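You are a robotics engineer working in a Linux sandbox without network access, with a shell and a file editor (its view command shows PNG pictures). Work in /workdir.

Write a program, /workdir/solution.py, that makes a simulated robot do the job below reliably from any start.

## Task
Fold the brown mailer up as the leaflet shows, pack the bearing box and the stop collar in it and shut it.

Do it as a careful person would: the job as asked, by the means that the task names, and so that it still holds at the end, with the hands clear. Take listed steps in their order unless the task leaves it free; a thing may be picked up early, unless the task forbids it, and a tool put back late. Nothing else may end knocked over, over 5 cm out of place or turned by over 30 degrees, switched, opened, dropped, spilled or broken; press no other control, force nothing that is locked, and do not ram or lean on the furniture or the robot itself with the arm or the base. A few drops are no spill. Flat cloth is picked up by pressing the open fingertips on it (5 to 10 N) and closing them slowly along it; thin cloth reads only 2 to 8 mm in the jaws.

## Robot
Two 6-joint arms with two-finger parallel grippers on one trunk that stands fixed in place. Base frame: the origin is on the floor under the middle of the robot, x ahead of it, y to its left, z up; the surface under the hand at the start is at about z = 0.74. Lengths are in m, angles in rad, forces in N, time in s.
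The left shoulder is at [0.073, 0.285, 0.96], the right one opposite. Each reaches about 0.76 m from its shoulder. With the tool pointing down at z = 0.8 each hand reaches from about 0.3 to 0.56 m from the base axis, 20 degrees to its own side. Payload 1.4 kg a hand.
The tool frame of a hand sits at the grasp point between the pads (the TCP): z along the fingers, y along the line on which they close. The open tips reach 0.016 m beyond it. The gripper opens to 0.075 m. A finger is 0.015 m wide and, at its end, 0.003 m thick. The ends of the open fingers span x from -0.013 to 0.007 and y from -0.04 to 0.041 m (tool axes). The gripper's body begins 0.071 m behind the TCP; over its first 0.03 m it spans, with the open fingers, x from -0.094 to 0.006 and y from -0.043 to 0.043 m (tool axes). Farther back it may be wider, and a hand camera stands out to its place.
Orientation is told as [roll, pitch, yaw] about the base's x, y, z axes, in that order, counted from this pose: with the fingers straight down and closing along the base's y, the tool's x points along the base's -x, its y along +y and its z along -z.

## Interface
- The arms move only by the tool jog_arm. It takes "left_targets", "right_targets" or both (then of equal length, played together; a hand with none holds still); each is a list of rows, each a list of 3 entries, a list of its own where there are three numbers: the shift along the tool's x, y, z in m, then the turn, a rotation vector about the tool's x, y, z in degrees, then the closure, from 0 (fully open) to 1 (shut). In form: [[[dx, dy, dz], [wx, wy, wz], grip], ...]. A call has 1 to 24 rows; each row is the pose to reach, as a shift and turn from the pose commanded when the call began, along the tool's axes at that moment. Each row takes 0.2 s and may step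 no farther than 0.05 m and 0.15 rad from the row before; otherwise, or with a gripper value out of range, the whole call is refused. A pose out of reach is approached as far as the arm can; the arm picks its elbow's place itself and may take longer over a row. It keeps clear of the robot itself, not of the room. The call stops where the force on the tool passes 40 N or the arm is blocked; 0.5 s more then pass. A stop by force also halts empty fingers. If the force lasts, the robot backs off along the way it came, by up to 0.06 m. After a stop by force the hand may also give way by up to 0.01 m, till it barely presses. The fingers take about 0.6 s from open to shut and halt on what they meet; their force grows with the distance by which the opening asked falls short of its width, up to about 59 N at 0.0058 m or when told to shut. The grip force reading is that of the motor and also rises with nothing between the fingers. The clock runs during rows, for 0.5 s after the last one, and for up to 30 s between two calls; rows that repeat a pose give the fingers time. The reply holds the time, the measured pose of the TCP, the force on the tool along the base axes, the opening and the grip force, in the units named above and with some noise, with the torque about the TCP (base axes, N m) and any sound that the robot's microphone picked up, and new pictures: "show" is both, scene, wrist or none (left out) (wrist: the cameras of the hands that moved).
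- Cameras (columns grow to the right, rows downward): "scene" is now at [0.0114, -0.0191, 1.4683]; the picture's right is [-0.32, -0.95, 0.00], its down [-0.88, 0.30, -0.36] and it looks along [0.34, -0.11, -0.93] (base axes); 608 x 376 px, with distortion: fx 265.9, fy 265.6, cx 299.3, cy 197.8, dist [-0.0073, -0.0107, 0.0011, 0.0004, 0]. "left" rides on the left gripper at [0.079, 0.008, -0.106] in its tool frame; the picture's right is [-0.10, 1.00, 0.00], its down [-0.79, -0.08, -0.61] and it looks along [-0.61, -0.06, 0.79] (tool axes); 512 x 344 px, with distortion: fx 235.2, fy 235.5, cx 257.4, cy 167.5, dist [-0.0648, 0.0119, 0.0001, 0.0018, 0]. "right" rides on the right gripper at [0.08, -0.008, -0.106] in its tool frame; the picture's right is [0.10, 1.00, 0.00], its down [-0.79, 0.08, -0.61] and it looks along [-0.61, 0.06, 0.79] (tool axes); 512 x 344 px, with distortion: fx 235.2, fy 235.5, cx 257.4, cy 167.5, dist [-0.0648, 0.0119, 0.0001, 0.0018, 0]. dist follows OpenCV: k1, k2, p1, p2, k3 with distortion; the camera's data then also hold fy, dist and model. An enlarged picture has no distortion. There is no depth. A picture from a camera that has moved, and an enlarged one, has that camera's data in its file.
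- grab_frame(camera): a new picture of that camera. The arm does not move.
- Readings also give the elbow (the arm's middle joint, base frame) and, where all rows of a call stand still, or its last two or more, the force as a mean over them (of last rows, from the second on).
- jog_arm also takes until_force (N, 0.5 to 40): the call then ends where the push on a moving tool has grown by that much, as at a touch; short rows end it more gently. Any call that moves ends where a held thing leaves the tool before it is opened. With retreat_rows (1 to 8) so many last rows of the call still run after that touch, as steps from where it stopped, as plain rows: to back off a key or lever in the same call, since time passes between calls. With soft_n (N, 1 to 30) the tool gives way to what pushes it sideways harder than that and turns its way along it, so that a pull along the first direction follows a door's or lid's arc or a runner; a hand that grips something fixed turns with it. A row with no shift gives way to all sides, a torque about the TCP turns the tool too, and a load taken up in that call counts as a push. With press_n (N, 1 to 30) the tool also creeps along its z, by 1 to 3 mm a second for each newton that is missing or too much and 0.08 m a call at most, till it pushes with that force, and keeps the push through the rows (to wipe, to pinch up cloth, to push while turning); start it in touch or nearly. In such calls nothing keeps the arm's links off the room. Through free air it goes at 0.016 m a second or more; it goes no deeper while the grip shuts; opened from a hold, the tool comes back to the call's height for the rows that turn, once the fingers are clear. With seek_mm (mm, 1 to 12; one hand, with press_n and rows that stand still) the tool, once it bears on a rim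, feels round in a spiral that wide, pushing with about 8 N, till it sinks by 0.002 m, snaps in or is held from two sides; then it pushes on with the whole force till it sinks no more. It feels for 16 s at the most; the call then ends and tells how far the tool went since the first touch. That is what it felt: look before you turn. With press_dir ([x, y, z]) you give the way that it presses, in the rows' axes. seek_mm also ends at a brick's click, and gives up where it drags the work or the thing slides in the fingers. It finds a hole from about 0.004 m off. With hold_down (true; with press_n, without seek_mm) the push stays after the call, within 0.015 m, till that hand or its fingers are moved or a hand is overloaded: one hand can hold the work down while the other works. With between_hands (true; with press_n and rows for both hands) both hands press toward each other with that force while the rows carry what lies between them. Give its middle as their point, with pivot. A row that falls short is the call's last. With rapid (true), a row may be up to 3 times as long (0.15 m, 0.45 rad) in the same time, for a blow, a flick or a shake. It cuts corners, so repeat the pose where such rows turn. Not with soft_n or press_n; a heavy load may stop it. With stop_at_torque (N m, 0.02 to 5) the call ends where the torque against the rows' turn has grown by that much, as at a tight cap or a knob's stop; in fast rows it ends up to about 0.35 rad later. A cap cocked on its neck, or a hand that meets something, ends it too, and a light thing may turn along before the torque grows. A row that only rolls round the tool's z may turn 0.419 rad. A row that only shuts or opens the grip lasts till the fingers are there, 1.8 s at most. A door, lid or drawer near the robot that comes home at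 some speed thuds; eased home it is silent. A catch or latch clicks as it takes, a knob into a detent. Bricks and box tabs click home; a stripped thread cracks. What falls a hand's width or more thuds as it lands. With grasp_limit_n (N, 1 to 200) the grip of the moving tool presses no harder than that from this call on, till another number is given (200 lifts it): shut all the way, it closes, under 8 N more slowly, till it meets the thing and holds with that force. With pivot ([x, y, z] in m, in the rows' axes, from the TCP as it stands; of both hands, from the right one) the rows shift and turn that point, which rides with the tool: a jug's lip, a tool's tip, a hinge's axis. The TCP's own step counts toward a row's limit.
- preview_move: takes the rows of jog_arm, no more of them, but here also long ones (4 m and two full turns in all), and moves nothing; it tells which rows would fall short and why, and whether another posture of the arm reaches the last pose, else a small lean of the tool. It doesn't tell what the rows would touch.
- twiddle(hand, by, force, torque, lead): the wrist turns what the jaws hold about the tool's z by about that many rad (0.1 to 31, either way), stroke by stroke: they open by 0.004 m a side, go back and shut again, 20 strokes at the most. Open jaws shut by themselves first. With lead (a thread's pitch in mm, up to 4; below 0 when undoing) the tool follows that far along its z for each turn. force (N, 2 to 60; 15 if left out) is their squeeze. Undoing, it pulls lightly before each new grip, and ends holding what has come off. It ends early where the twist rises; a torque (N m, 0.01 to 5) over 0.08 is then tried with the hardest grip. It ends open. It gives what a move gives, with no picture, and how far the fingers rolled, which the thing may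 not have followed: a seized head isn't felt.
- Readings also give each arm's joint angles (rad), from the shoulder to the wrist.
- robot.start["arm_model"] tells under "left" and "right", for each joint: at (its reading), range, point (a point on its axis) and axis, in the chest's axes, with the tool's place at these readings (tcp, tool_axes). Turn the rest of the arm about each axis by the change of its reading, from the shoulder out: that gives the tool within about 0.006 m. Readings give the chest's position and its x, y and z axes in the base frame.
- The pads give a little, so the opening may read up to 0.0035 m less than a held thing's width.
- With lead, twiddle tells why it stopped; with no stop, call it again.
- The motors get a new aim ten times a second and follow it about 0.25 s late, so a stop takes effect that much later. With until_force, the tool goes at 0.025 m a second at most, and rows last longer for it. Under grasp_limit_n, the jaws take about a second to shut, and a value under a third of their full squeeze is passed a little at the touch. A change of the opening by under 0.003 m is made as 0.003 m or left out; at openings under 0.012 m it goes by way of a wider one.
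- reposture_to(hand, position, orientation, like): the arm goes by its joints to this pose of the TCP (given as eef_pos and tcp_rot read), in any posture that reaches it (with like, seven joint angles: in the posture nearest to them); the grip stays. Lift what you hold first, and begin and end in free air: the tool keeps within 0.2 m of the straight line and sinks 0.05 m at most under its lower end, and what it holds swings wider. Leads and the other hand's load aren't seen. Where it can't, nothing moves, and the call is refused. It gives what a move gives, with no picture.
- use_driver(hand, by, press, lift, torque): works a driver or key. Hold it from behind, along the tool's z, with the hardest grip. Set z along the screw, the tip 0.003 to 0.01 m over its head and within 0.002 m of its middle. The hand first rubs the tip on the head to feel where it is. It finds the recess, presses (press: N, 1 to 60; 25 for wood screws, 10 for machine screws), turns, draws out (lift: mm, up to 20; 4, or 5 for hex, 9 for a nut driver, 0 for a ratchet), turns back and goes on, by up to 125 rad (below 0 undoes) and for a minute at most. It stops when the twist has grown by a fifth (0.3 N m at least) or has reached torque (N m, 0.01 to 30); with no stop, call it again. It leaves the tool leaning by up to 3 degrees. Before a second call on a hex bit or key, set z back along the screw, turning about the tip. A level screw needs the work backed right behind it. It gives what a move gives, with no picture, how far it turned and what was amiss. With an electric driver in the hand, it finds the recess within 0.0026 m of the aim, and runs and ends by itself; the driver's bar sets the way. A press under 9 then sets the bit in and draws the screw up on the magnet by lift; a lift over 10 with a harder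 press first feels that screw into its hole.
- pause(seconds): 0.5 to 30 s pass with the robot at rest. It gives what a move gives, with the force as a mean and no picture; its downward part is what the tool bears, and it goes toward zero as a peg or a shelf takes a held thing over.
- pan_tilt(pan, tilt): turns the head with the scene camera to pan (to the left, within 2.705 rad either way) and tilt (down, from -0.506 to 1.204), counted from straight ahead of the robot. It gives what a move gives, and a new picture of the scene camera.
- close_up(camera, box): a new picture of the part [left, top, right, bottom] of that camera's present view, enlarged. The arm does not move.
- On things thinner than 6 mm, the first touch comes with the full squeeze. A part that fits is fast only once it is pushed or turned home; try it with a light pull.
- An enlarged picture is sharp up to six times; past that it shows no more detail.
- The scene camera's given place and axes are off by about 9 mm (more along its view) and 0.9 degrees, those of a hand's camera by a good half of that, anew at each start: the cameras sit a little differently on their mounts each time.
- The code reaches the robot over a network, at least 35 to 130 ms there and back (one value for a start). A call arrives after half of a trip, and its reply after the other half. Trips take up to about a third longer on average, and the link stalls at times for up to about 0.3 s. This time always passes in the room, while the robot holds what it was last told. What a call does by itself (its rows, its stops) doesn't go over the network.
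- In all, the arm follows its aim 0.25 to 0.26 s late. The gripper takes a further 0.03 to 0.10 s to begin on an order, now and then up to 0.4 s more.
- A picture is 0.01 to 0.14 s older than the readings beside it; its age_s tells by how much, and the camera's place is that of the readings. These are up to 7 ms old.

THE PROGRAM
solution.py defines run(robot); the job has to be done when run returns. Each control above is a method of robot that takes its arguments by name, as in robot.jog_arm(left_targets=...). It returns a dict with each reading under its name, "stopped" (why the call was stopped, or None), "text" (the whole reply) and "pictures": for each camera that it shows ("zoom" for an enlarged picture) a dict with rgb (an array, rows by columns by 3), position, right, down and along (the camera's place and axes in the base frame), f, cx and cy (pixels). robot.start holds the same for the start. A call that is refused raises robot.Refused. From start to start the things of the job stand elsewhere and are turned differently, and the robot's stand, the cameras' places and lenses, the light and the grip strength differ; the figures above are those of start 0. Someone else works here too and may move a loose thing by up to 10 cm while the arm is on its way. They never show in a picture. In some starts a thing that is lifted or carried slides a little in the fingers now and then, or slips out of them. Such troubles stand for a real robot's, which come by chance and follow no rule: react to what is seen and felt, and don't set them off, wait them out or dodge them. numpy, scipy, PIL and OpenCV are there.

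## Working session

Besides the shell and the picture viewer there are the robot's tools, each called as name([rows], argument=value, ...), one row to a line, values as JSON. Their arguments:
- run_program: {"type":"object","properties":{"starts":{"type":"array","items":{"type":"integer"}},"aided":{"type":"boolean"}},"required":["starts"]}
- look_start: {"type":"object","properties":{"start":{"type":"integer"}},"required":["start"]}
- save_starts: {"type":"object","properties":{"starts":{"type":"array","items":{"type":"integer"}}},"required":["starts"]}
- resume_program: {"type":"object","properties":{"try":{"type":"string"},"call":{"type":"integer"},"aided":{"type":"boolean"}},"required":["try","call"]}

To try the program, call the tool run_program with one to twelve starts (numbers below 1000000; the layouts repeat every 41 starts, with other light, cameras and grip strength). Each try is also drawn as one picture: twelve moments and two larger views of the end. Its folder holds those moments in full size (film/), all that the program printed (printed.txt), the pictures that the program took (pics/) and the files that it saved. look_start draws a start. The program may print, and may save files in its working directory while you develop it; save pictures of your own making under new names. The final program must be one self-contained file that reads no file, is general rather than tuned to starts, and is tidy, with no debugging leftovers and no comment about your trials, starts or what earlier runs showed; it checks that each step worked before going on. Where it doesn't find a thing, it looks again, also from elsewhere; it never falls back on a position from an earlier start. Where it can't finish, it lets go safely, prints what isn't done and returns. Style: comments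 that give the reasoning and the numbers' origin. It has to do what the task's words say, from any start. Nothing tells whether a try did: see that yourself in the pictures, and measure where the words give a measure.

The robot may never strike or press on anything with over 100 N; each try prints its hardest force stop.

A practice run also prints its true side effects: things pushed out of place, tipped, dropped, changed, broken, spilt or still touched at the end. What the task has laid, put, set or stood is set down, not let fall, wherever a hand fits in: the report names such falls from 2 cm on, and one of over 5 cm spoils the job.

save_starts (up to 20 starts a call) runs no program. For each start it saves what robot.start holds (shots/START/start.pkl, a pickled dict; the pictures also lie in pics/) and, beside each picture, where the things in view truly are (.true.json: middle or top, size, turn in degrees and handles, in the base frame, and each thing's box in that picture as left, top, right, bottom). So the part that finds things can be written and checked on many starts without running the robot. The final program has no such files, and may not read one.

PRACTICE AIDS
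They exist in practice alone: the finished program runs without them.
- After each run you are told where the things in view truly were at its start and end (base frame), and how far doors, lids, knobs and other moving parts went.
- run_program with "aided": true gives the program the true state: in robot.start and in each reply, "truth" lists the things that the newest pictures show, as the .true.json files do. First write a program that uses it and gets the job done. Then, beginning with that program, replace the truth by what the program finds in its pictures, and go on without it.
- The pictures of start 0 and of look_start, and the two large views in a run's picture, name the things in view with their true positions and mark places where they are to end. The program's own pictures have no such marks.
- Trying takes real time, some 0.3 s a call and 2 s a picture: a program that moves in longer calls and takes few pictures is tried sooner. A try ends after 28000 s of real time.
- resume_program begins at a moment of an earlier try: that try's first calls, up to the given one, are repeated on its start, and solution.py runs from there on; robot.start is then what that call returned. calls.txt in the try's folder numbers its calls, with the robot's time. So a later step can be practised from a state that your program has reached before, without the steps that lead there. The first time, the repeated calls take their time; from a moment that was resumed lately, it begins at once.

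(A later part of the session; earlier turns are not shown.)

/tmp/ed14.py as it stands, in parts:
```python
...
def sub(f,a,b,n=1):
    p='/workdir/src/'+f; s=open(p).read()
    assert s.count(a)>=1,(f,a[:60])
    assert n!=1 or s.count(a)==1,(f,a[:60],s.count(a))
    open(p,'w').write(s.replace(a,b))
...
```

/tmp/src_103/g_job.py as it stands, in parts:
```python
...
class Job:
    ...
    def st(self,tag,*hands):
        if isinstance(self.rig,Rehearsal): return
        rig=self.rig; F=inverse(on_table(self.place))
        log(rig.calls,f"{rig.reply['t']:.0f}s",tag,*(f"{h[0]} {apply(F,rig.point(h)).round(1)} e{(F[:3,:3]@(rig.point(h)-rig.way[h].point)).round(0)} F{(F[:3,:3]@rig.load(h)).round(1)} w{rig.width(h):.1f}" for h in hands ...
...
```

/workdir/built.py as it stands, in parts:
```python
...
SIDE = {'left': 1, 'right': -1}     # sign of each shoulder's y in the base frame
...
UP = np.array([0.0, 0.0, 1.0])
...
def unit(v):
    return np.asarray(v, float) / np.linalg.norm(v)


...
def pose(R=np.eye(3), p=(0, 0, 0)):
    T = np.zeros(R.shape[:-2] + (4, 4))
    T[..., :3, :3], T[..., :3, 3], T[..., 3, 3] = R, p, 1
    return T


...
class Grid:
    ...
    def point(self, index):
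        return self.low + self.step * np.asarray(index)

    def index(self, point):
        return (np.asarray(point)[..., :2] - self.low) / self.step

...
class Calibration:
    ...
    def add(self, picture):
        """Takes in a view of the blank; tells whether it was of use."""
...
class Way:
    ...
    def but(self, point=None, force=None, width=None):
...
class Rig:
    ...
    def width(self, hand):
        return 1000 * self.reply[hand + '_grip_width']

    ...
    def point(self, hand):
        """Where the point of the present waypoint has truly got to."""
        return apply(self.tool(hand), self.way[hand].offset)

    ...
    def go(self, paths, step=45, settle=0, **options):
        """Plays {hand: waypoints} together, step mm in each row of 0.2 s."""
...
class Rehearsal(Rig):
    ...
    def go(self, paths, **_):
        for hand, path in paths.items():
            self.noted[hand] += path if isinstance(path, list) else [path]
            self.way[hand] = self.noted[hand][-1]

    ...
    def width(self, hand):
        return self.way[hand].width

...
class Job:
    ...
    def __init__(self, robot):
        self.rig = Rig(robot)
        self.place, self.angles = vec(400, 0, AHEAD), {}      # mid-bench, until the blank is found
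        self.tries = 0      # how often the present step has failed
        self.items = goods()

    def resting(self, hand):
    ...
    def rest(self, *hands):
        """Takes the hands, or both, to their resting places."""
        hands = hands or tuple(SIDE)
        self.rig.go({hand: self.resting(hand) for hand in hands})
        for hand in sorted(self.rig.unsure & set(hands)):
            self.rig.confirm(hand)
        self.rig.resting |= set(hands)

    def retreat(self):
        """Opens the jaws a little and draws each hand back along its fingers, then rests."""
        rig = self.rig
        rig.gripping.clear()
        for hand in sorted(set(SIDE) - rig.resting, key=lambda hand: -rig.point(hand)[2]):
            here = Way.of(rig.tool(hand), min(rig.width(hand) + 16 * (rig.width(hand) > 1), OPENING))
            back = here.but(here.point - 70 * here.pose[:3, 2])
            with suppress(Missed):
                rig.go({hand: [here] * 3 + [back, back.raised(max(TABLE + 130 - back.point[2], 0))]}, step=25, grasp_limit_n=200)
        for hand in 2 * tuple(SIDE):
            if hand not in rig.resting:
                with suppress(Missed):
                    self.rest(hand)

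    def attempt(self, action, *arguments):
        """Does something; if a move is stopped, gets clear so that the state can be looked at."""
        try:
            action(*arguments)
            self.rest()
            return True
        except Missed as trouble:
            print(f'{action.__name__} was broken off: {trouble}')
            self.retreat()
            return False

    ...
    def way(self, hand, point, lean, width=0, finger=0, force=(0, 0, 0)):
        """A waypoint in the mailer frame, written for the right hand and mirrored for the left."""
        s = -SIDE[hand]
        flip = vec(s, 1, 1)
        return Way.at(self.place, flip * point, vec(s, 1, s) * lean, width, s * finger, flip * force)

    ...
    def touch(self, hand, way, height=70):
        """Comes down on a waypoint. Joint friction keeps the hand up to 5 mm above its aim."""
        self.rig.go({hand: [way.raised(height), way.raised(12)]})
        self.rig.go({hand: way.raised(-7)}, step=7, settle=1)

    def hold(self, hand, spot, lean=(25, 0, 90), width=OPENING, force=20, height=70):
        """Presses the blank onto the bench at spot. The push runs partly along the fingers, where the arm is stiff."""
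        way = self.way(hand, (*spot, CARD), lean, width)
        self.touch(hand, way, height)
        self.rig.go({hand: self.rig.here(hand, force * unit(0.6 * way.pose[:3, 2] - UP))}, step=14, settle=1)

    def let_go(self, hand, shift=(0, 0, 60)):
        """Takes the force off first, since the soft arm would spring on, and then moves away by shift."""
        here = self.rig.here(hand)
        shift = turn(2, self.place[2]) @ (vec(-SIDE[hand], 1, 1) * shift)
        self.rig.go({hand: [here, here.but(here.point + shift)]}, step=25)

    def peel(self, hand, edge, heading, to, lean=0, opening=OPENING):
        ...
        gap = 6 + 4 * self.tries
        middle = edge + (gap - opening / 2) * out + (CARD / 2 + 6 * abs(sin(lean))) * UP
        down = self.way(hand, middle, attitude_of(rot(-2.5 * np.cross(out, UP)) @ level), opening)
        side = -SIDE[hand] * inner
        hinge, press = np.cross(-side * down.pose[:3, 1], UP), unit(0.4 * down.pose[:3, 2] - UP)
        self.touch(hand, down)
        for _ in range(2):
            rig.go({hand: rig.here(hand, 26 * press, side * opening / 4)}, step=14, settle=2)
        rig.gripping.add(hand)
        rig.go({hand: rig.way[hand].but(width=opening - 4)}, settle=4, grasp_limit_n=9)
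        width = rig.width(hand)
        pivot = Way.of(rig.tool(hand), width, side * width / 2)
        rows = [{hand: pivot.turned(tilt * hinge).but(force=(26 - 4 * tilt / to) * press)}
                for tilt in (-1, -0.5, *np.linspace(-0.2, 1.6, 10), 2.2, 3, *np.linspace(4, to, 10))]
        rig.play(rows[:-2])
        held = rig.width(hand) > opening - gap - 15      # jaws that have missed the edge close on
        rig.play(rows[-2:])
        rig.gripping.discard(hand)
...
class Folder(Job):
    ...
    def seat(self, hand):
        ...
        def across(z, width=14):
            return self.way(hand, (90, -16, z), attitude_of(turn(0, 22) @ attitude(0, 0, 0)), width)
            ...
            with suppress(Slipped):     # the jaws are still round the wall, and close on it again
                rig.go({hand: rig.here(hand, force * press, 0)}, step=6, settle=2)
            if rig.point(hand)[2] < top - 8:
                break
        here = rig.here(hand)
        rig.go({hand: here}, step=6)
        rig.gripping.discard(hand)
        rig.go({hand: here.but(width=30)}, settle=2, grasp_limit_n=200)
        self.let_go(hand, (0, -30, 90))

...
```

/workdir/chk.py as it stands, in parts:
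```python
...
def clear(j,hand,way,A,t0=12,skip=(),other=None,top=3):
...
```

View /tmp/p.png

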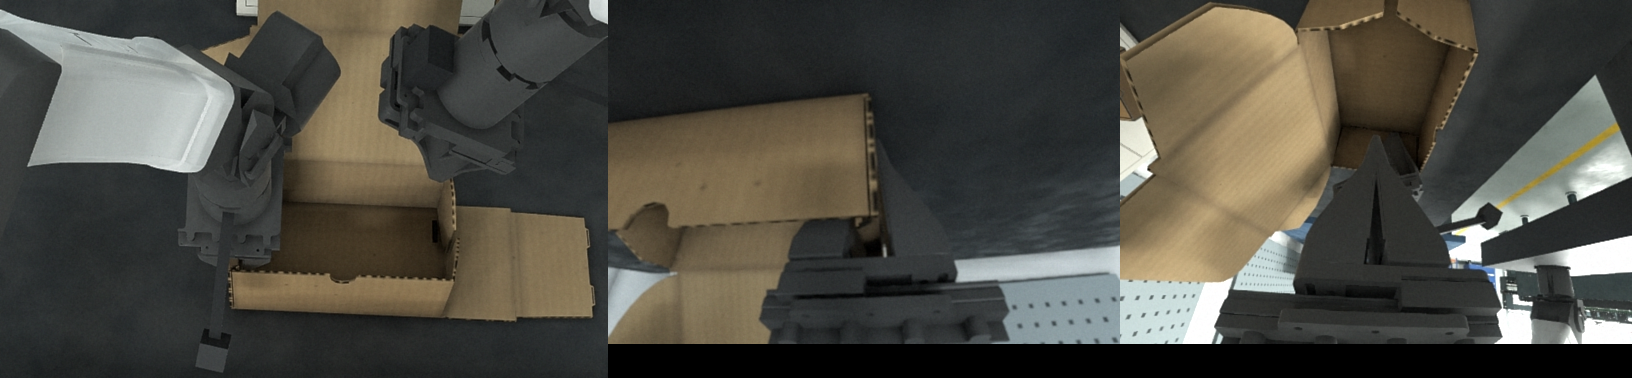

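```bash
cd /workdir; cat > /tmp/e19.py <<'E'
exec(open('/tmp/ed14.py').read())
sub('g_job.py', """        self.tries = 0      # how often the present step has failed
""", """        self.tries = 0      # how often the present step has failed
        self.holder = None      # the hand that presses the blank down in the present step
""")
sub('g_job.py', '''        """Opens the jaws a little and draws each hand back along its fingers, then rests."""
        rig = self.rig
        rig.gripping.clear()
        for hand in sorted(set(SIDE) - rig.resting, key=lambda hand: -rig.point(hand)[2]):
''', '''        """Opens the jaws a little and draws each hand back along its fingers, then rests.

        The higher hand goes first and the holder last: card that springs against the fingers would lift the mailer."""
        rig = self.rig
        rig.gripping.clear()
        for hand in sorted(set(SIDE) - rig.resting, key=lambda hand: (hand == self.holder, -rig.point(hand)[2])):
''')
sub('g_job.py', '''        try:
            action(*arguments)
            self.rest()
''', '''        self.holder = None
        try:
            action(*arguments)
            self.rest()
''')
sub('g_job.py', '''        self.touch(hand, way, height)
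        self.rig.go({hand: self.rig.here(hand, force * unit(0.6''', '''        self.touch(hand, way, height)
        self.holder = hand
        self.rig.go({hand: self.rig.here(hand, force * unit(0.6''')
s=open('/workdir/src/h_fold.py').read()
a=s.index("        rig.gripping.add(hand)\n        for squeeze in (30, 45):"); b=s.index("        self.let_go(hand, (0, -30, 90))")
new='''
        def move(way, **options):
            with suppress(Slipped):     # the card shifts between the jaws, but they stay round the wall
                rig.go({hand: way}, **options)
        rig.gripping.add(hand)
        for squeeze in (30, 45):
            move(across(10, 11), step=6, settle=5, grasp_limit_n=squeeze)
            self.st(f'shut {squeeze}', hand)
            if rig.width(hand) < 11.5:
                break
        rig.gripping.discard(hand)
        move(across(10), settle=3)
        move(across(26), settle=1, step=10)
        rig.gripping.add(hand)
        move(across(26), settle=5, grasp_limit_n=6)
        press, top = unit(0.6 * rig.way[hand].pose[:3, 2] - UP), rig.point(hand)[2]
        for force in (12, 19, 26, 33):
            move(rig.here(hand, force * press, 0), step=6, settle=2)
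            self.st(f'push {force} clicks {rig.clicks}', hand)
            if rig.point(hand)[2] < top - 8:
                break
        here = rig.here(hand)
        move(here, step=6)
        rig.gripping.discard(hand)
        rig.go({hand: here.but(width=30)}, settle=2, grasp_limit_n=200)
'''
open('/workdir/src/h_fold.py','w').write(s[:a]+new+s[b:])
E
python /tmp/e19.py; python build.py; diff /tmp/solution_103.py built.py; for r in 094_start27 095_start27 100_start1235; do echo == $r; W=170 ./lg $r 'low|shut [0-9]|push|ridge|DONE.*side|STOP' 40 | tail -32; done 2>&1 | cut -c1-200 | head -70
```

```text
attributes only stored: set()
2476 lines; over 132: []
1133a1134
>         self.holder = None      # the hand that presses the blank down in the present step
1149c1150,1152
<         """Opens the jaws a little and draws each hand back along its fingers, then rests."""
---
>         """Opens the jaws a little and draws each hand back along its fingers, then rests.
> 
>         The higher hand goes first and the holder last: card that springs against the fingers would lift the mailer."""
1152c1155
<         for hand in sorted(set(SIDE) - rig.resting, key=lambda hand: -rig.point(hand)[2]):
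---
>         for hand in sorted(set(SIDE) - rig.resting, key=lambda hand: (hand == self.holder, -rig.point(hand)[2])):
1163a1167
>         self.holder = None
1338a1343
>         self.holder = hand
1666a1672,1675
> 
>         def move(way, **options):
>             with suppress(Slipped):     # the card shifts between the jaws, but they stay round the wall
>                 rig.go({hand: way}, **options)
1669c1678
<             rig.go({hand: across(10, 11)}, step=6, settle=5, grasp_limit_n=squeeze)
---
>             move(across(10, 11), step=6, settle=5, grasp_limit_n=squeeze)
1673,1674c1682,1683
<         rig.go({hand: across(10)}, settle=3)
<         rig.go({hand: across(26)}, settle=1, step=10)
---
>         move(across(10), settle=3)
>         move(across(26), settle=1, step=10)
1676c1685
<         rig.go({hand: across(26)}, settle=5, grasp_limit_n=6)
---
>         move(across(26), settle=5, grasp_limit_n=6)
1679,1680c1688
<             with suppress(Slipped):     # the jaws are still round the wall, and close on it again
<                 rig.go({hand: rig.here(hand, force * press, 0)}, step=6, settle=2)
---
>             move(rig.here(hand, force * press, 0), step=6, settle=2)
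1684c1692
<         rig.go({hand: here}, step=6)
---
>         move(here, step=6)
== 094_start27
NOT DONE ('side_wall', 'left') {'left outer': 52, 'lid': -21} | LBE=87 LFE=86 LIW=68 LOW=52 LWT=41 RBE=86 RFE=80 RLW=16 M[480, -36, 741] -89.0
Traceback (most recent call last):
 File "/workdir/src/l_run.py", line 176, in run
 foreman.work()
 ~~~~~~~~~~~~^^
 File "/workdir/src/l_run.py", line 168, in work
 self.fold(self.scripts)
 ~~~~~~~~~^^^^^^^^^^^^^^
 File "/workdir/src/l_run.py", line 127, in fold
 raise Failed(f'the step {name} did not succeed')
a_geom.Failed: the step side_wall did not succeed

== 095_start27
DONE ('side_wall', 'left') {'left outer': 91, 'lid': -20} | LBE=90 LFE=90 LIW=103 LWT=76 RBE=86 RFE=80 RLW=18 M[466, -43, 741] -92.0
room ('press_home', 'left') 40
SAVED 398 before press_home 755s
 > 400 heard: click, click
401 764s top clicks 2 l [-89 -4.9 68.2] e[0 1 -1] F[-0.6 0 24.3] w0.0 | BW=91 FW=89 LBE=90 LFE=90 lid=-26 RBE=86 RFE=80 M[467, -43, 741] -92.0
locate None ('left outer',) [467.3 -42.8 -92.5 90.6] moved [-0 -0.1 -0] 213 0.89 iou 0.918 | LBE=90 LFE=90 RBE=86 RFE=80 RLW=18 M[467, -43, 741] -92.0
DONE ('press_home', 'left') {'left outer': 91} | LBE=90 LFE=90 RBE=86 RFE=80 RLW=18 M[467, -43, 741] -92.0
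FINISHED
== 100_start1235
512 963s on wall l [-86.1 -20.7 68.6] e[3 -0 1] F[-2.2 -0.3 23.6] w0.0 | BW=90 FW=89 LBE=90 LFE=90 LLW=90 lid=-24 TF=10 M[386, -44, 741] -93.0
515 972s gripped r [34.4 93.6 183.5] e[-1 -5 -1] F[-0.1 -0.1 1.1] w2.3 | BW=89 FW=89 LBE=90 LFE=90 LLW=90 lid=-22 RLW=91 TF=39 M[386, -44, 741] -93.0
REACH 516 right 1.0 [34 29 150 -81 1 -84]
516 974s bent r [33.1 84.4 166.7] e[-2 -1 -0] F[0.9 -0.8 0.7] w2.3 | BW=89 FW=89 LBE=90 LFE=90 LLW=90 lid=-22 RLW=91 TF=102 M[386, -44, 741] -93.0
locate None ('lid', 'tuck') [387.2 -42.1 -92.2 -19.9 47.7] moved [0.5 -0.2 0.2] 118 0.66 iou 0.8 | BW=90 FW=89 LBE=90 LFE=90 LLW=90 lid=-23 TF=51 M[386, -44, 741] -93.0
524 988s bend -3 f0.8 r [66.8 67.1 144.7] e[3 1 -4] F[1.1 1.3 -0.6] w0.0 | FW=90 LBE=90 LFE=90 LLW=90 RBE=90 RLW=91 TF=51 M[386, -45, 741] -93.0
525 990s bend 14 f1.0 r [66.9 43.1 145.1] e[3 2 -3] F[-0.2 0.7 0.8] w0.0 | FW=90 LBE=90 LFE=90 LLW=90 lid=12 RBE=90 RLW=91 TF=51 M[386, -45, 741] -93.0
526 991s bend 30 f1.2 r [65.5 20.6 138.6] e[2 3 -1] F[-0.3 0.3 0.7] w0.0 | FW=90 LBE=90 LFE=90 LLW=90 lid=29 RLW=91 TF=51 M[386, -45, 741] -93.0
527 992s bend 45 f1.6 r [64.4 4.1 126.3] e[0 6 1] F[0.1 1.2 1.8] w0.0 | LBE=90 LFE=90 LLW=90 lid=44 RLW=91 TF=51 M[386, -45, 741] -93.0
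528 993s bend 63 f2.2 r [64.5 -15.3 106.9] e[1 0 -1] F[0.4 1.4 1.9] w0.0 | LBE=90 LFE=90 LLW=90 lid=62 RLW=91 TF=51 M[386, -45, 741] -93.0
529 994s bend 78 f2.1 r [64.7 -21.5 85.9] e[1 4 3] F[0.1 1.6 1.6] w0.0 | LBE=90 LFE=90 LLW=90 lid=77 RBE=90 RLW=91 M[386, -45, 741] -93.0
locate None ('lid', 'tuck') [386.3 -43.5 -92.6 40 47.7] moved [-0.9 -1.4 -0.3] 67 0.39 iou 0.874 | BW=91 FW=90 LBE=90 LFE=90 LLW=90 lid=40 RLW=91 TF=51 M[386, -45, 741] -
535 1005s bend 68 f0.5 r [-13.7 -53.5 136] e[-2 -1 3] F[-1.5 -0.3 1.8] w56.0 | BW=91 FW=90 LBE=90 LFE=90 LLW=90 lid=47 RLW=91 TF=59 M[386, -45, 741] -93.0
536 1006s bend 81 f1.0 r [-11.1 -57.2 121] e[1 -5 1] F[0.6 -2.3 0.8] w56.2 | BW=91 FW=90 LBE=90 LFE=90 LLW=90 lid=51 RLW=91 TF=68 M[386, -45, 741] -93.0
537 1007s bend 92 f1.6 r [-12.9 -55.8 109.5] e[-1 -7 1] F[-0.9 -2.6 2.8] w56.2 | BW=90 FW=90 LBE=90 LFE=90 LLW=90 lid=56 RLW=91 TF=80 M[386, -45, 741] -93.0
538 1008s bend 103 f2.5 r [-11.5 -51.2 100] e[1 -7 1] F[0.2 -4.6 2.8] w56.3 | BW=89 FW=90 LBE=90 LFE=90 LLW=90 lid=59 RLW=91 TF=94 M[386, -45, 741] -93.0
539 1009s bend 110 f3.5 r [-11 -44 96.4] e[1 -6 1] F[0.4 -4.9 2.5] w56.3 | BW=88 FW=90 LBE=90 LFE=90 LLW=90 lid=60 RLW=91 TF=108 M[386, -45, 741] -93.0
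540 1010s bend 119 f4.3 r [-10 -36.9 96.7] e[2 -2 2] F[1.8 -6 3.1] w56.3 | BW=88 FW=90 LBE=90 LFE=90 LLW=90 lid=60 RLW=91 TF=120 M[386, -45, 741] -93.0
541 1011s enter 55 [4.5 0.1 -1.1] r [-12.2 -33.8 95.5] e[-0 2 4] F[0.8 -4.3 3.3] w56.2 | BW=88 FW=90 LBE=90 LFE=90 LLW=90 lid=59 RLW=91 TF=125 M[386, -45, 741] -93.0
542 1013s enter 60 [4 0.1 -2.9] r [-12.1 -33.7 84.1] e[-0 4 1] F[-0.4 -2.6 1.2] w56.2 | BW=88 FW=90 LBE=90 LFE=90 LLW=90 lid=59 RLW=91 TF=124 M[386, -45, 741] -93.0
543 1015s enter 65 [3.2 0.1 -4.2] r [-9.9 -36.5 73.8] e[2 2 -1] F[-0.8 -1.8 2.2] w56.2 | BW=88 FW=90 LBE=90 LFE=90 LLW=90 lid=60 RLW=91 TF=121 M[386, -45, 741] -93.0
544 1016s enter 70 [2.9 0.4 -5.3] r [-11.7 -35.9 69.2] e[0 3 3] F[-1.2 -2.5 3.1] w56.3 | BW=89 FW=90 LBE=90 LFE=90 LLW=90 lid=62 RLW=91 TF=123 M[386, -45, 741] -93.0
545 1018s enter 71 [2.4 0.5 -6] r [-11.3 -37.4 65.2] e[1 2 1] F[-0.7 -2.9 5] w56.3 | BW=89 FW=90 LBE=90 LFE=90 LLW=90 lid=66 RLW=91 TF=122 M[386, -45, 741] -93.0
546 1018s enter 71 [2.1 0.6 -6.1] r [-10.4 -37.7 64] e[2 2 -0] F[0.8 -2.1 4.9] w56.3 | BW=89 FW=90 LBE=90 LFE=90 LLW=90 lid=68 RLW=91 TF=121 M[386, -45, 741] -93.0
547 1021s rear r [-8.6 8.7 80.3] e[-3 -5 -6] F[-1.9 -0.3 5.6] w56.9 | BW=91 FW=90 LBE=90 LFE=90 LLW=90 lid=76 RLW=91 TF=118 M[386, -45, 741] -93.0
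548 1022s lid 78 clicks 2 r [-3.9 -8.9 69.8] e[8 -11 -10] F[-0.4 0.3 2.6] w74.7 | FW=89 LBE=90 LFE=90 LLW=90 lid=88 RFE=90 RLW=91 TF=92 M[386, -45, 741] -93.0
549 1024s lid 91 clicks 2 r [-6 -7.1 66.4] e[6 -7 -1] F[0.2 -0.3 12.6] w74.3 | FW=89 LBE=90 LFE=90 LLW=90 lid=91 RFE=90 RLW=91 TF=88 M[386, -45, 741] -93.0
550 1026s lid 91 clicks 2 r [-6.8 -7 65.9] e[5 -7 -1] F[-0.4 1.3 16.4] w74.5 | FW=89 LBE=90 LFE=90 LLW=90 lid=91 RFE=90 RLW=91 TF=88 M[386, -45, 741] -93.0
locate None ('lid', 'tuck', 'left wing', 'right wing') [386.6 -43 -92.5 90 90 90.5 91.2] moved [0.3 0.5 0] 82 0.46 iou 0.922 | LBE=90 LFE=90 LLW=90 RBE=90 RFE=90 RLW=91 M
locate right ('lid', 'tuck') [381.7 -39.6 -92.2 85.8 89.5] moved [-5 3.4 0.3] 129 0.67 iou 0.883 | BW=91 FW=89 LFE=90 lid=91 RBE=90 RFE=90 RLW=91 TF=88 M[386, -45, 741] -
DONE ('shut', 'right') {'lid': 90, 'tuck': 90, 'left wing': 91, 'right wing': 91} | LBE=90 LFE=90 LLW=90 RBE=90 RFE=90 RLW=91 M[386, -45, 741] -93.0
FINISHED
```

```bash
cd /workdir; cp built.py solution.py; cp built.py /tmp/solution_105.py; rm -rf /tmp/src_105; cp -r src /tmp/src_105; python -c "import solution; print('ok')"
```

```text
ok
```

run_program(starts=[2068,2074,2075,2076,2077,2078,2079,2080,2081,2082,2083,2084])

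```text
start 2068: the program ran to its end; ended at 1029 s after 553 calls; force stops 0; side effects: none; picture: runs/105_start2068/film.png
truly, at the start (base frame, m): brown mailer middle [0.4, -0.054, 0.741], turned -75.0 degrees; bearing box middle [0.478, 0.237, 0.749], turned 67.0 degrees; brown mailer inside top [0.404, -0.053, 0.743], turned -75.0 degrees; stop collar middle [0.357, -0.361, 0.748], turned 18.0 degrees; brown mailer right front ear middle [0.347, -0.188, 0.741], turned to -0.0 degrees (shut 90.0, open 0.0); brown mailer front wall middle [0.316, -0.077, 0.741], turned to 0.0 degrees (shut 90.0, open 0.0); brown mailer right outer wall middle [0.433, -0.175, 0.741], turned to -0.0 degrees (shut 90.0, open 0.0); brown mailer right wall top middle [0.442, -0.208, 0.741], turned to 0.0 degrees (shut 90.0, open 0.0); brown mailer right inner wall middle [0.451, -0.241, 0.741], turned to 0.0 degrees (shut 90.0, open 0.0); brown mailer left front ear middle [0.287, 0.034, 0.741], turned to -0.0 degrees (shut 90.0, open 0.0); brown mailer right back ear middle [0.514, -0.142, 0.741], turned to 0.0 degrees (shut 90.0, open 0.0); brown mailer back wall middle [0.485, -0.031, 0.741], turned to -0.0 degrees (shut 90.0, open 0.0); brown mailer left outer wall middle [0.368, 0.067, 0.741], turned to -0.0 degrees (shut 90.0, open 0.0); brown mailer left wall top middle [0.359, 0.1, 0.741], turned to 0.0 degrees (shut 90.0, open 0.0); brown mailer left back ear middle [0.454, 0.08, 0.741], turned to 0.0 degrees (shut 90.0, open 0.0); brown mailer left inner wall middle [0.35, 0.133, 0.741], turned to 0.0 degrees (shut 90.0, open 0.0)
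truly, at the end (base frame, m): brown mailer middle [0.397, -0.025, 0.741], turned -92.0 degrees; bearing box middle [0.392, -0.002, 0.752], turned 87.0 degrees; brown mailer right wall top middle [0.393, -0.115, 0.805], turned to 87.4 degrees (shut 90.0, open 0.0); brown mailer left wall top middle [0.401, 0.065, 0.805], turned to 86.7 degrees (shut 90.0, open 0.0); brown mailer right outer wall middle [0.393, -0.119, 0.773], turned to 89.6 degrees (shut 90.0, open 0.0); brown mailer right front ear middle [0.361, -0.114, 0.772], turned to 89.5 degrees (shut 90.0, open 0.0); brown mailer left front ear middle [0.369, 0.066, 0.772], turned to 89.5 degrees (shut 90.0, open 0.0); brown mailer left outer wall middle [0.401, 0.068, 0.773], turned to 89.6 degrees (shut 90.0, open 0.0); brown mailer right inner wall middle [0.393, -0.112, 0.774], turned to 92.0 degrees (shut 90.0, open 0.0); brown mailer right lid wing middle [0.395, -0.107, 0.779], turned to 90.2 degrees (shut 90.0, open 0.0); brown mailer left inner wall middle [0.401, 0.061, 0.774], turned to 92.7 degrees (shut 90.0, open 0.0); brown mailer left lid wing middle [0.401, 0.056, 0.779], turned to 91.0 degrees (shut 90.0, open 0.0); brown mailer lid middle [0.397, -0.025, 0.802], turned to 91.2 degrees (shut 90.0, open 0.0); brown mailer front wall middle [0.34, -0.023, 0.773], turned to 89.2 degrees (shut 90.0, open 0.0); brown mailer tuck flap middle [0.343, -0.023, 0.772], turned to 88.4 degrees (shut 90.0, open 0.0); brown mailer back wall middle [0.453, -0.028, 0.773], turned to 91.2 degrees (shut 90.0, open 0.0)
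truly, parts that move: brown mailer right front ear turns from 90 (shut) to 0 (open) degrees: -0 at the start, -74.3 to 157.7 on the way, 89.5 at the end; brown mailer front wall turns from 90 (shut) to 0 (open) degrees: 0 at the start, 0 to 162.3 on the way, 89.2 at the end; brown mailer right outer wall turns from 90 (shut) to 0 (open) degrees: -0 at the start, -2.3 to 90.4 on the way, 89.6 at the end; brown mailer right wall top turns from 90 (shut) to 0 (open) degrees: 0 at the start, -1.5 to 98 on the way, 87.4 at the end; brown mailer right inner wall turns from 90 (shut) to 0 (open) degrees: 0 at the start, 0 to 110 on the way, 92 at the end; brown mailer left front ear turns from 90 (shut) to 0 (open) degrees: -0 at the start, -74.3 to 168.1 on the way, 89.5 at the end; brown mailer right back ear turns from 90 (shut) to 0 (open) degrees: 0 at the start, -78.8 to 162 on the way, 89.5 at the end; brown mailer back wall turns from 90 (shut) to 0 (open) degrees: -0 at the start, -0 to 162.5 on the way, 91.2 at the end
side_wall has not worked: left outer at 52 degrees, lid at -20 degrees
The mailer is folded, packed and shut.

start 2074: the program ran to its end; ended at 959 s after 506 calls; force stops 0; side effects: none; picture: runs/105_start2074/film.png
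truly, at the start (base frame, m): brown mailer middle [0.372, -0.088, 0.741], turned -104.0 degrees; bearing box middle [0.339, 0.196, 0.749], turned -87.0 degrees; brown mailer inside top [0.376, -0.089, 0.743], turned -104.0 degrees; stop collar middle [0.475, -0.307, 0.748], turned -154.0 degrees; brown mailer left front ear middle [0.315, 0.044, 0.741], turned to -0.0 degrees (shut 90.0, open 0.0); brown mailer front wall middle [0.287, -0.067, 0.741], turned to 0.0 degrees (shut 90.0, open 0.0); brown mailer left outer wall middle [0.402, 0.033, 0.741], turned to -0.0 degrees (shut 90.0, open 0.0); brown mailer left wall top middle [0.41, 0.067, 0.741], turned to 0.0 degrees (shut 90.0, open 0.0); brown mailer left inner wall middle [0.418, 0.1, 0.741], turned to 0.0 degrees (shut 90.0, open 0.0); brown mailer left back ear middle [0.484, 0.003, 0.741], turned to 0.0 degrees (shut 90.0, open 0.0); brown mailer right front ear middle [0.26, -0.179, 0.741], turned to -0.0 degrees (shut 90.0, open 0.0); brown mailer back wall middle [0.458, -0.109, 0.741], turned to -0.0 degrees (shut 90.0, open 0.0); brown mailer right outer wall middle [0.342, -0.21, 0.741], turned to -0.0 degrees (shut 90.0, open 0.0); brown mailer right inner wall middle [0.326, -0.277, 0.741], turned to 0.0 degrees (shut 90.0, open 0.0); brown mailer right wall top middle [0.334, -0.243, 0.741], turned to 0.0 degrees (shut 90.0, open 0.0); brown mailer left lid wing middle [0.567, -0.028, 0.741], turned to 0.0 degrees (shut 90.0, open 0.0)
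truly, at the end (base frame, m): brown mailer middle [0.389, -0.024, 0.741], turned -91.0 degrees; bearing box middle [0.382, -0.003, 0.752], turned 178.0 degrees; brown mailer right wall top middle [0.387, -0.114, 0.805], turned to 88.6 degrees (shut 90.0, open 0.0); brown mailer left wall top middle [0.39, 0.066, 0.804], turned to 92.9 degrees (shut 90.0, open 0.0); brown mailer right outer wall middle [0.387, -0.118, 0.773], turned to 89.6 degrees (shut 90.0, open 0.0); brown mailer left front ear middle [0.358, 0.067, 0.772], turned to 89.5 degrees (shut 90.0, open 0.0); brown mailer right front ear middle [0.355, -0.114, 0.772], turned to 89.5 degrees (shut 90.0, open 0.0); brown mailer left outer wall middle [0.39, 0.069, 0.773], turned to 89.6 degrees (shut 90.0, open 0.0); brown mailer right inner wall middle [0.387, -0.11, 0.774], turned to 90.7 degrees (shut 90.0, open 0.0); brown mailer right lid wing middle [0.388, -0.105, 0.779], turned to 91.8 degrees (shut 90.0, open 0.0); brown mailer left lid wing middle [0.391, 0.057, 0.779], turned to 91.2 degrees (shut 90.0, open 0.0); brown mailer left inner wall middle [0.39, 0.062, 0.773], turned to 86.5 degrees (shut 90.0, open 0.0); brown mailer lid middle [0.389, -0.024, 0.802], turned to 91.2 degrees (shut 90.0, open 0.0); brown mailer front wall middle [0.332, -0.023, 0.773], turned to 89.2 degrees (shut 90.0, open 0.0); brown mailer tuck flap middle [0.335, -0.023, 0.772], turned to 88.4 degrees (shut 90.0, open 0.0); brown mailer back wall middle [0.444, -0.025, 0.773], turned to 91.2 degrees (shut 90.0, open 0.0)
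truly, parts that move: brown mailer left front ear turns from 90 (shut) to 0 (open) degrees: -0 at the start, -76 to 165.1 on the way, 89.5 at the end; brown mailer front wall turns from 90 (shut) to 0 (open) degrees: 0 at the start, 0 to 162.5 on the way, 89.2 at the end; brown mailer left outer wall turns from 90 (shut) to 0 (open) degrees: -0 at the start, -0.9 to 90.4 on the way, 89.6 at the end; brown mailer left wall top turns from 90 (shut) to 0 (open) degrees: 0 at the start, -0.6 to 97.9 on the way, 92.9 at the end; brown mailer left inner wall turns from 90 (shut) to 0 (open) degrees: 0 at the start, 0 to 110.8 on the way, 86.5 at the end; brown mailer left back ear turns from 90 (shut) to 0 (open) degrees: 0 at the start, -78 to 169.3 on the way, 89.5 at the end; brown mailer right front ear turns from 90 (shut) to 0 (open) degrees: -0 at the start, -76 to 155.2 on the way, 89.5 at the end; brown mailer back wall turns from 90 (shut) to 0 (open) degrees: -0 at the start, -0 to 162.2 on the way, 91.2 at the end
The mailer is folded, packed and shut.

start 2075: the program ran to its end; ended at 957 s after 527 calls; force stops 0; side effects: none; picture: runs/105_start2075/film.png
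truly, at the start (base frame, m): brown mailer middle [0.399, -0.034, 0.741], turned -148.0 degrees; bearing box middle [0.425, 0.319, 0.749], turned -26.0 degrees; brown mailer inside top [0.401, -0.037, 0.743], turned -148.0 degrees; stop collar middle [0.261, -0.348, 0.748], turned 7.0 degrees; brown mailer front wall middle [0.352, 0.04, 0.741], turned to 0.0 degrees (shut 90.0, open 0.0); brown mailer left front ear middle [0.45, 0.101, 0.741], turned to -0.0 degrees (shut 90.0, open 0.0); brown mailer right front ear middle [0.256, -0.022, 0.741], turned to -0.0 degrees (shut 90.0, open 0.0); brown mailer right inner wall middle [0.235, -0.138, 0.741], turned to 0.0 degrees (shut 90.0, open 0.0); brown mailer right wall top middle [0.264, -0.12, 0.741], turned to 0.0 degrees (shut 90.0, open 0.0); brown mailer right back ear middle [0.349, -0.169, 0.741], turned to 0.0 degrees (shut 90.0, open 0.0); brown mailer right outer wall middle [0.294, -0.101, 0.741], turned to -0.0 degrees (shut 90.0, open 0.0); brown mailer right lid wing middle [0.404, -0.238, 0.741], turned to 0.0 degrees (shut 90.0, open 0.0); brown mailer left outer wall middle [0.505, 0.033, 0.741], turned to -0.0 degrees (shut 90.0, open 0.0); brown mailer left wall top middle [0.534, 0.052, 0.741], turned to 0.0 degrees (shut 90.0, open 0.0); brown mailer back wall middle [0.447, -0.108, 0.741], turned to -0.0 degrees (shut 90.0, open 0.0); brown mailer left inner wall middle [0.563, 0.07, 0.741], turned to 0.0 degrees (shut 90.0, open 0.0)
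truly, at the end (base frame, m): brown mailer middle [0.378, -0.03, 0.741], turned -91.0 degrees; bearing box middle [0.373, -0.008, 0.752], turned -1.0 degrees; brown mailer right wall top middle [0.376, -0.12, 0.805], turned to 87.4 degrees (shut 90.0, open 0.0); brown mailer left wall top middle [0.38, 0.06, 0.805], turned to 87.5 degrees (shut 90.0, open 0.0); brown mailer right outer wall middle [0.376, -0.123, 0.773], turned to 89.6 degrees (shut 90.0, open 0.0); brown mailer right front ear middle [0.345, -0.119, 0.772], turned to 89.5 degrees (shut 90.0, open 0.0); brown mailer left outer wall middle [0.38, 0.064, 0.773], turned to 89.6 degrees (shut 90.0, open 0.0); brown mailer left front ear middle [0.348, 0.061, 0.772], turned to 89.5 degrees (shut 90.0, open 0.0); brown mailer right inner wall middle [0.377, -0.116, 0.774], turned to 92.0 degrees (shut 90.0, open 0.0); brown mailer right lid wing middle [0.378, -0.112, 0.779], turned to 90.6 degrees (shut 90.0, open 0.0); brown mailer left lid wing middle [0.38, 0.052, 0.779], turned to 90.1 degrees (shut 90.0, open 0.0); brown mailer left inner wall middle [0.379, 0.056, 0.774], turned to 91.8 degrees (shut 90.0, open 0.0); brown mailer lid middle [0.378, -0.03, 0.802], turned to 91.2 degrees (shut 90.0, open 0.0); brown mailer front wall middle [0.321, -0.029, 0.773], turned to 89.2 degrees (shut 90.0, open 0.0); brown mailer tuck flap middle [0.324, -0.029, 0.772], turned to 88.4 degrees (shut 90.0, open 0.0); brown mailer back wall middle [0.434, -0.031, 0.773], turned to 91.2 degrees (shut 90.0, open 0.0)
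truly, parts that move: brown mailer front wall turns from 90 (shut) to 0 (open) degrees: 0 at the start, 0 to 162.1 on the way, 89.2 at the end; brown mailer left front ear turns from 90 (shut) to 0 (open) degrees: -0 at the start, -73.8 to 170.8 on the way, 89.5 at the end; brown mailer right front ear turns from 90 (shut) to 0 (open) degrees: -0 at the start, -73.8 to 165 on the way, 89.5 at the end; brown mailer right inner wall turns from 90 (shut) to 0 (open) degrees: 0 at the start, -0.1 to 109.8 on the way, 92 at the end; brown mailer right wall top turns from 90 (shut) to 0 (open) degrees: 0 at the start, -0.3 to 98 on the way, 87.4 at the end; brown mailer right back ear turns from 90 (shut) to 0 (open) degrees: 0 at the start, -78.4 to 159.8 on the way, 89.5 at the end; brown mailer right outer wall turns from 90 (shut) to 0 (open) degrees: -0 at the start, -4.2 to 90.4 on the way, 89.6 at the end; brown mailer right lid wing turns from 90 (shut) to 0 (open) degrees: 0 at the start, 0 to 170.4 on the way, 90.6 at the end
The mailer is folded, packed and shut.

start 2076: the program ran to its end; ended at 934 s after 499 calls; force stops 0; side effects: none; picture: runs/105_start2076/film.png
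truly, at the start (base frame, m): brown mailer middle [0.44, 0.083, 0.741], turned -117.0 degrees; bearing box middle [0.46, 0.376, 0.749], turned -113.0 degrees; brown mailer inside top [0.444, 0.081, 0.743], turned -117.0 degrees; stop collar middle [0.478, -0.279, 0.748], turned 22.0 degrees; brown mailer front wall middle [0.362, 0.122, 0.741], turned to 0.0 degrees (shut 90.0, open 0.0); brown mailer left front ear middle [0.415, 0.225, 0.741], turned to -0.0 degrees (shut 90.0, open 0.0); brown mailer left outer wall middle [0.497, 0.195, 0.741], turned to -0.0 degrees (shut 90.0, open 0.0); brown mailer right front ear middle [0.311, 0.019, 0.741], turned to -0.0 degrees (shut 90.0, open 0.0); brown mailer left wall top middle [0.512, 0.226, 0.741], turned to 0.0 degrees (shut 90.0, open 0.0); brown mailer left inner wall middle [0.528, 0.256, 0.741], turned to 0.0 degrees (shut 90.0, open 0.0); brown mailer right outer wall middle [0.384, -0.029, 0.741], turned to -0.0 degrees (shut 90.0, open 0.0); brown mailer back wall middle [0.519, 0.043, 0.741], turned to -0.0 degrees (shut 90.0, open 0.0); brown mailer left back ear middle [0.569, 0.147, 0.741], turned to 0.0 degrees (shut 90.0, open 0.0); brown mailer right wall top middle [0.369, -0.06, 0.741], turned to 0.0 degrees (shut 90.0, open 0.0); brown mailer right back ear middle [0.466, -0.059, 0.741], turned to 0.0 degrees (shut 90.0, open 0.0); brown mailer right inner wall middle [0.353, -0.091, 0.741], turned to 0.0 degrees (shut 90.0, open 0.0)
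truly, at the end (base frame, m): brown mailer middle [0.413, 0.0, 0.741], turned -90.0 degrees; bearing box middle [0.407, 0.024, 0.752], turned -90.0 degrees; brown mailer left wall top middle [0.413, 0.09, 0.805], turned to 87.6 degrees (shut 90.0, open 0.0); brown mailer right wall top middle [0.414, -0.09, 0.805], turned to 87.0 degrees (shut 90.0, open 0.0); brown mailer left front ear middle [0.381, 0.09, 0.772], turned to 89.5 degrees (shut 90.0, open 0.0); brown mailer right front ear middle [0.382, -0.09, 0.772], turned to 89.5 degrees (shut 90.0, open 0.0); brown mailer left outer wall middle [0.413, 0.093, 0.773], turned to 89.6 degrees (shut 90.0, open 0.0); brown mailer right outer wall middle [0.414, -0.094, 0.773], turned to 89.6 degrees (shut 90.0, open 0.0); brown mailer left inner wall middle [0.413, 0.086, 0.774], turned to 91.8 degrees (shut 90.0, open 0.0); brown mailer left lid wing middle [0.414, 0.081, 0.779], turned to 91.2 degrees (shut 90.0, open 0.0); brown mailer right inner wall middle [0.414, -0.087, 0.774], turned to 92.3 degrees (shut 90.0, open 0.0); brown mailer right lid wing middle [0.415, -0.082, 0.779], turned to 90.2 degrees (shut 90.0, open 0.0); brown mailer right back ear middle [0.445, -0.09, 0.771], turned to 89.5 degrees (shut 90.0, open 0.0); brown mailer lid middle [0.414, 0.0, 0.802], turned to 91.2 degrees (shut 90.0, open 0.0); brown mailer front wall middle [0.356, 0.0, 0.773], turned to 89.2 degrees (shut 90.0, open 0.0); brown mailer tuck flap middle [0.359, 0.0, 0.772], turned to 88.4 degrees (shut 90.0, open 0.0)
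truly, parts that move: brown mailer front wall turns from 90 (shut) to 0 (open) degrees: 0 at the start, 0 to 159.9 on the way, 89.2 at the end; brown mailer left front ear turns from 90 (shut) to 0 (open) degrees: -0 at the start, -71.5 to 163.2 on the way, 89.5 at the end; brown mailer left outer wall turns from 90 (shut) to 0 (open) degrees: -0 at the start, -2 to 90.4 on the way, 89.6 at the end; brown mailer right front ear turns from 90 (shut) to 0 (open) degrees: -0 at the start, -71.5 to 157.2 on the way, 89.5 at the end; brown mailer left wall top turns from 90 (shut) to 0 (open) degrees: 0 at the start, -0.5 to 97.8 on the way, 87.6 at the end; brown mailer left inner wall turns from 90 (shut) to 0 (open) degrees: 0 at the start, -0.1 to 110.6 on the way, 91.8 at the end; brown mailer right outer wall turns from 90 (shut) to 0 (open) degrees: -0 at the start, -1.8 to 90.4 on the way, 89.6 at the end; brown mailer back wall turns from 90 (shut) to 0 (open) degrees: -0 at the start, -0 to 162.3 on the way, 91.2 at the end
The mailer is folded, packed and shut.

start 2077: the program ran to its end; ended at 1003 s after 542 calls; force stops 0; side effects: none; picture: runs/105_start2077/film.png
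truly, at the start (base frame, m): brown mailer middle [0.467, 0.0, 0.741], turned -69.0 degrees; bearing box middle [0.456, 0.312, 0.749], turned 17.0 degrees; brown mailer inside top [0.471, 0.001, 0.743], turned -69.0 degrees; stop collar middle [0.562, -0.353, 0.748], turned 96.0 degrees; brown mailer left inner wall middle [0.398, 0.181, 0.741], turned to 0.0 degrees (shut 90.0, open 0.0); brown mailer left wall top middle [0.41, 0.149, 0.741], turned to 0.0 degrees (shut 90.0, open 0.0); brown mailer left outer wall middle [0.423, 0.117, 0.741], turned to -0.0 degrees (shut 90.0, open 0.0); brown mailer right front ear middle [0.427, -0.139, 0.741], turned to -0.0 degrees (shut 90.0, open 0.0); brown mailer left front ear middle [0.345, 0.076, 0.741], turned to -0.0 degrees (shut 90.0, open 0.0)
truly, at the end (base frame, m): brown mailer middle [0.4, 0.002, 0.741], turned -89.0 degrees; bearing box middle [0.393, 0.021, 0.752], turned 2.0 degrees; brown mailer left wall top middle [0.397, 0.092, 0.805], turned to 87.3 degrees (shut 90.0, open 0.0); brown mailer right wall top middle [0.402, -0.088, 0.805], turned to 87.8 degrees (shut 90.0, open 0.0); brown mailer left front ear middle [0.365, 0.091, 0.772], turned to 89.5 degrees (shut 90.0, open 0.0); brown mailer right front ear middle [0.37, -0.089, 0.772], turned to 89.5 degrees (shut 90.0, open 0.0); brown mailer left outer wall middle [0.397, 0.095, 0.773], turned to 89.6 degrees (shut 90.0, open 0.0); brown mailer right outer wall middle [0.402, -0.092, 0.773], turned to 89.6 degrees (shut 90.0, open 0.0); brown mailer left inner wall middle [0.397, 0.088, 0.774], turned to 92.0 degrees (shut 90.0, open 0.0); brown mailer left lid wing middle [0.398, 0.083, 0.779], turned to 91.6 degrees (shut 90.0,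 open 0.0); brown mailer right inner wall middle [0.402, -0.084, 0.774], turned to 91.5 degrees (shut 90.0, open 0.0); brown mailer right lid wing middle [0.402, -0.08, 0.779], turned to 89.8 degrees (shut 90.0, open 0.0); brown mailer lid middle [0.4, 0.002, 0.802], turned to 91.2 degrees (shut 90.0, open 0.0); brown mailer front wall middle [0.343, 0.0, 0.773], turned to 89.2 degrees (shut 90.0, open 0.0); brown mailer tuck flap middle [0.346, 0.001, 0.772], turned to 88.4 degrees (shut 90.0, open 0.0); brown mailer back wall middle [0.455, 0.003, 0.773], turned to 91.2 degrees (shut 90.0, open 0.0)
truly, parts that move: brown mailer left inner wall turns from 90 (shut) to 0 (open) degrees: 0 at the start, 0 to 110.3 on the way, 92 at the end; brown mailer left wall top turns from 90 (shut) to 0 (open) degrees: 0 at the start, -0.4 to 97.8 on the way, 87.3 at the end; brown mailer left outer wall turns from 90 (shut) to 0 (open) degrees: -0 at the start, -1.7 to 90.4 on the way, 89.6 at the end; brown mailer right front ear turns from 90 (shut) to 0 (open) degrees: -0 at the start, -69.4 to 157.6 on the way, 89.5 at the end; brown mailer left front ear turns from 90 (shut) to 0 (open) degrees: -0 at the start, -69.4 to 167.7 on the way, 89.5 at the end; brown mailer left back ear turns from 90 (shut) to 0 (open) degrees: 0 at the start, -78.6 to 172 on the way, 89.5 at the end; brown mailer back wall turns from 90 (shut) to 0 (open) degrees: -0 at the start, -0.1 to 162.4 on the way, 91.2 at the end; brown mailer front wall turns from 90 (shut) to 0 (open) degrees: 0 at the start, 0 to 159.1 on the way, 89.2 at the end
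The mailer is folded, packed and shut.

start 2078: the program ran to its end; ended at 1185 s after 595 calls; force stops 0; side effects: none; picture: runs/105_start2078/film.png
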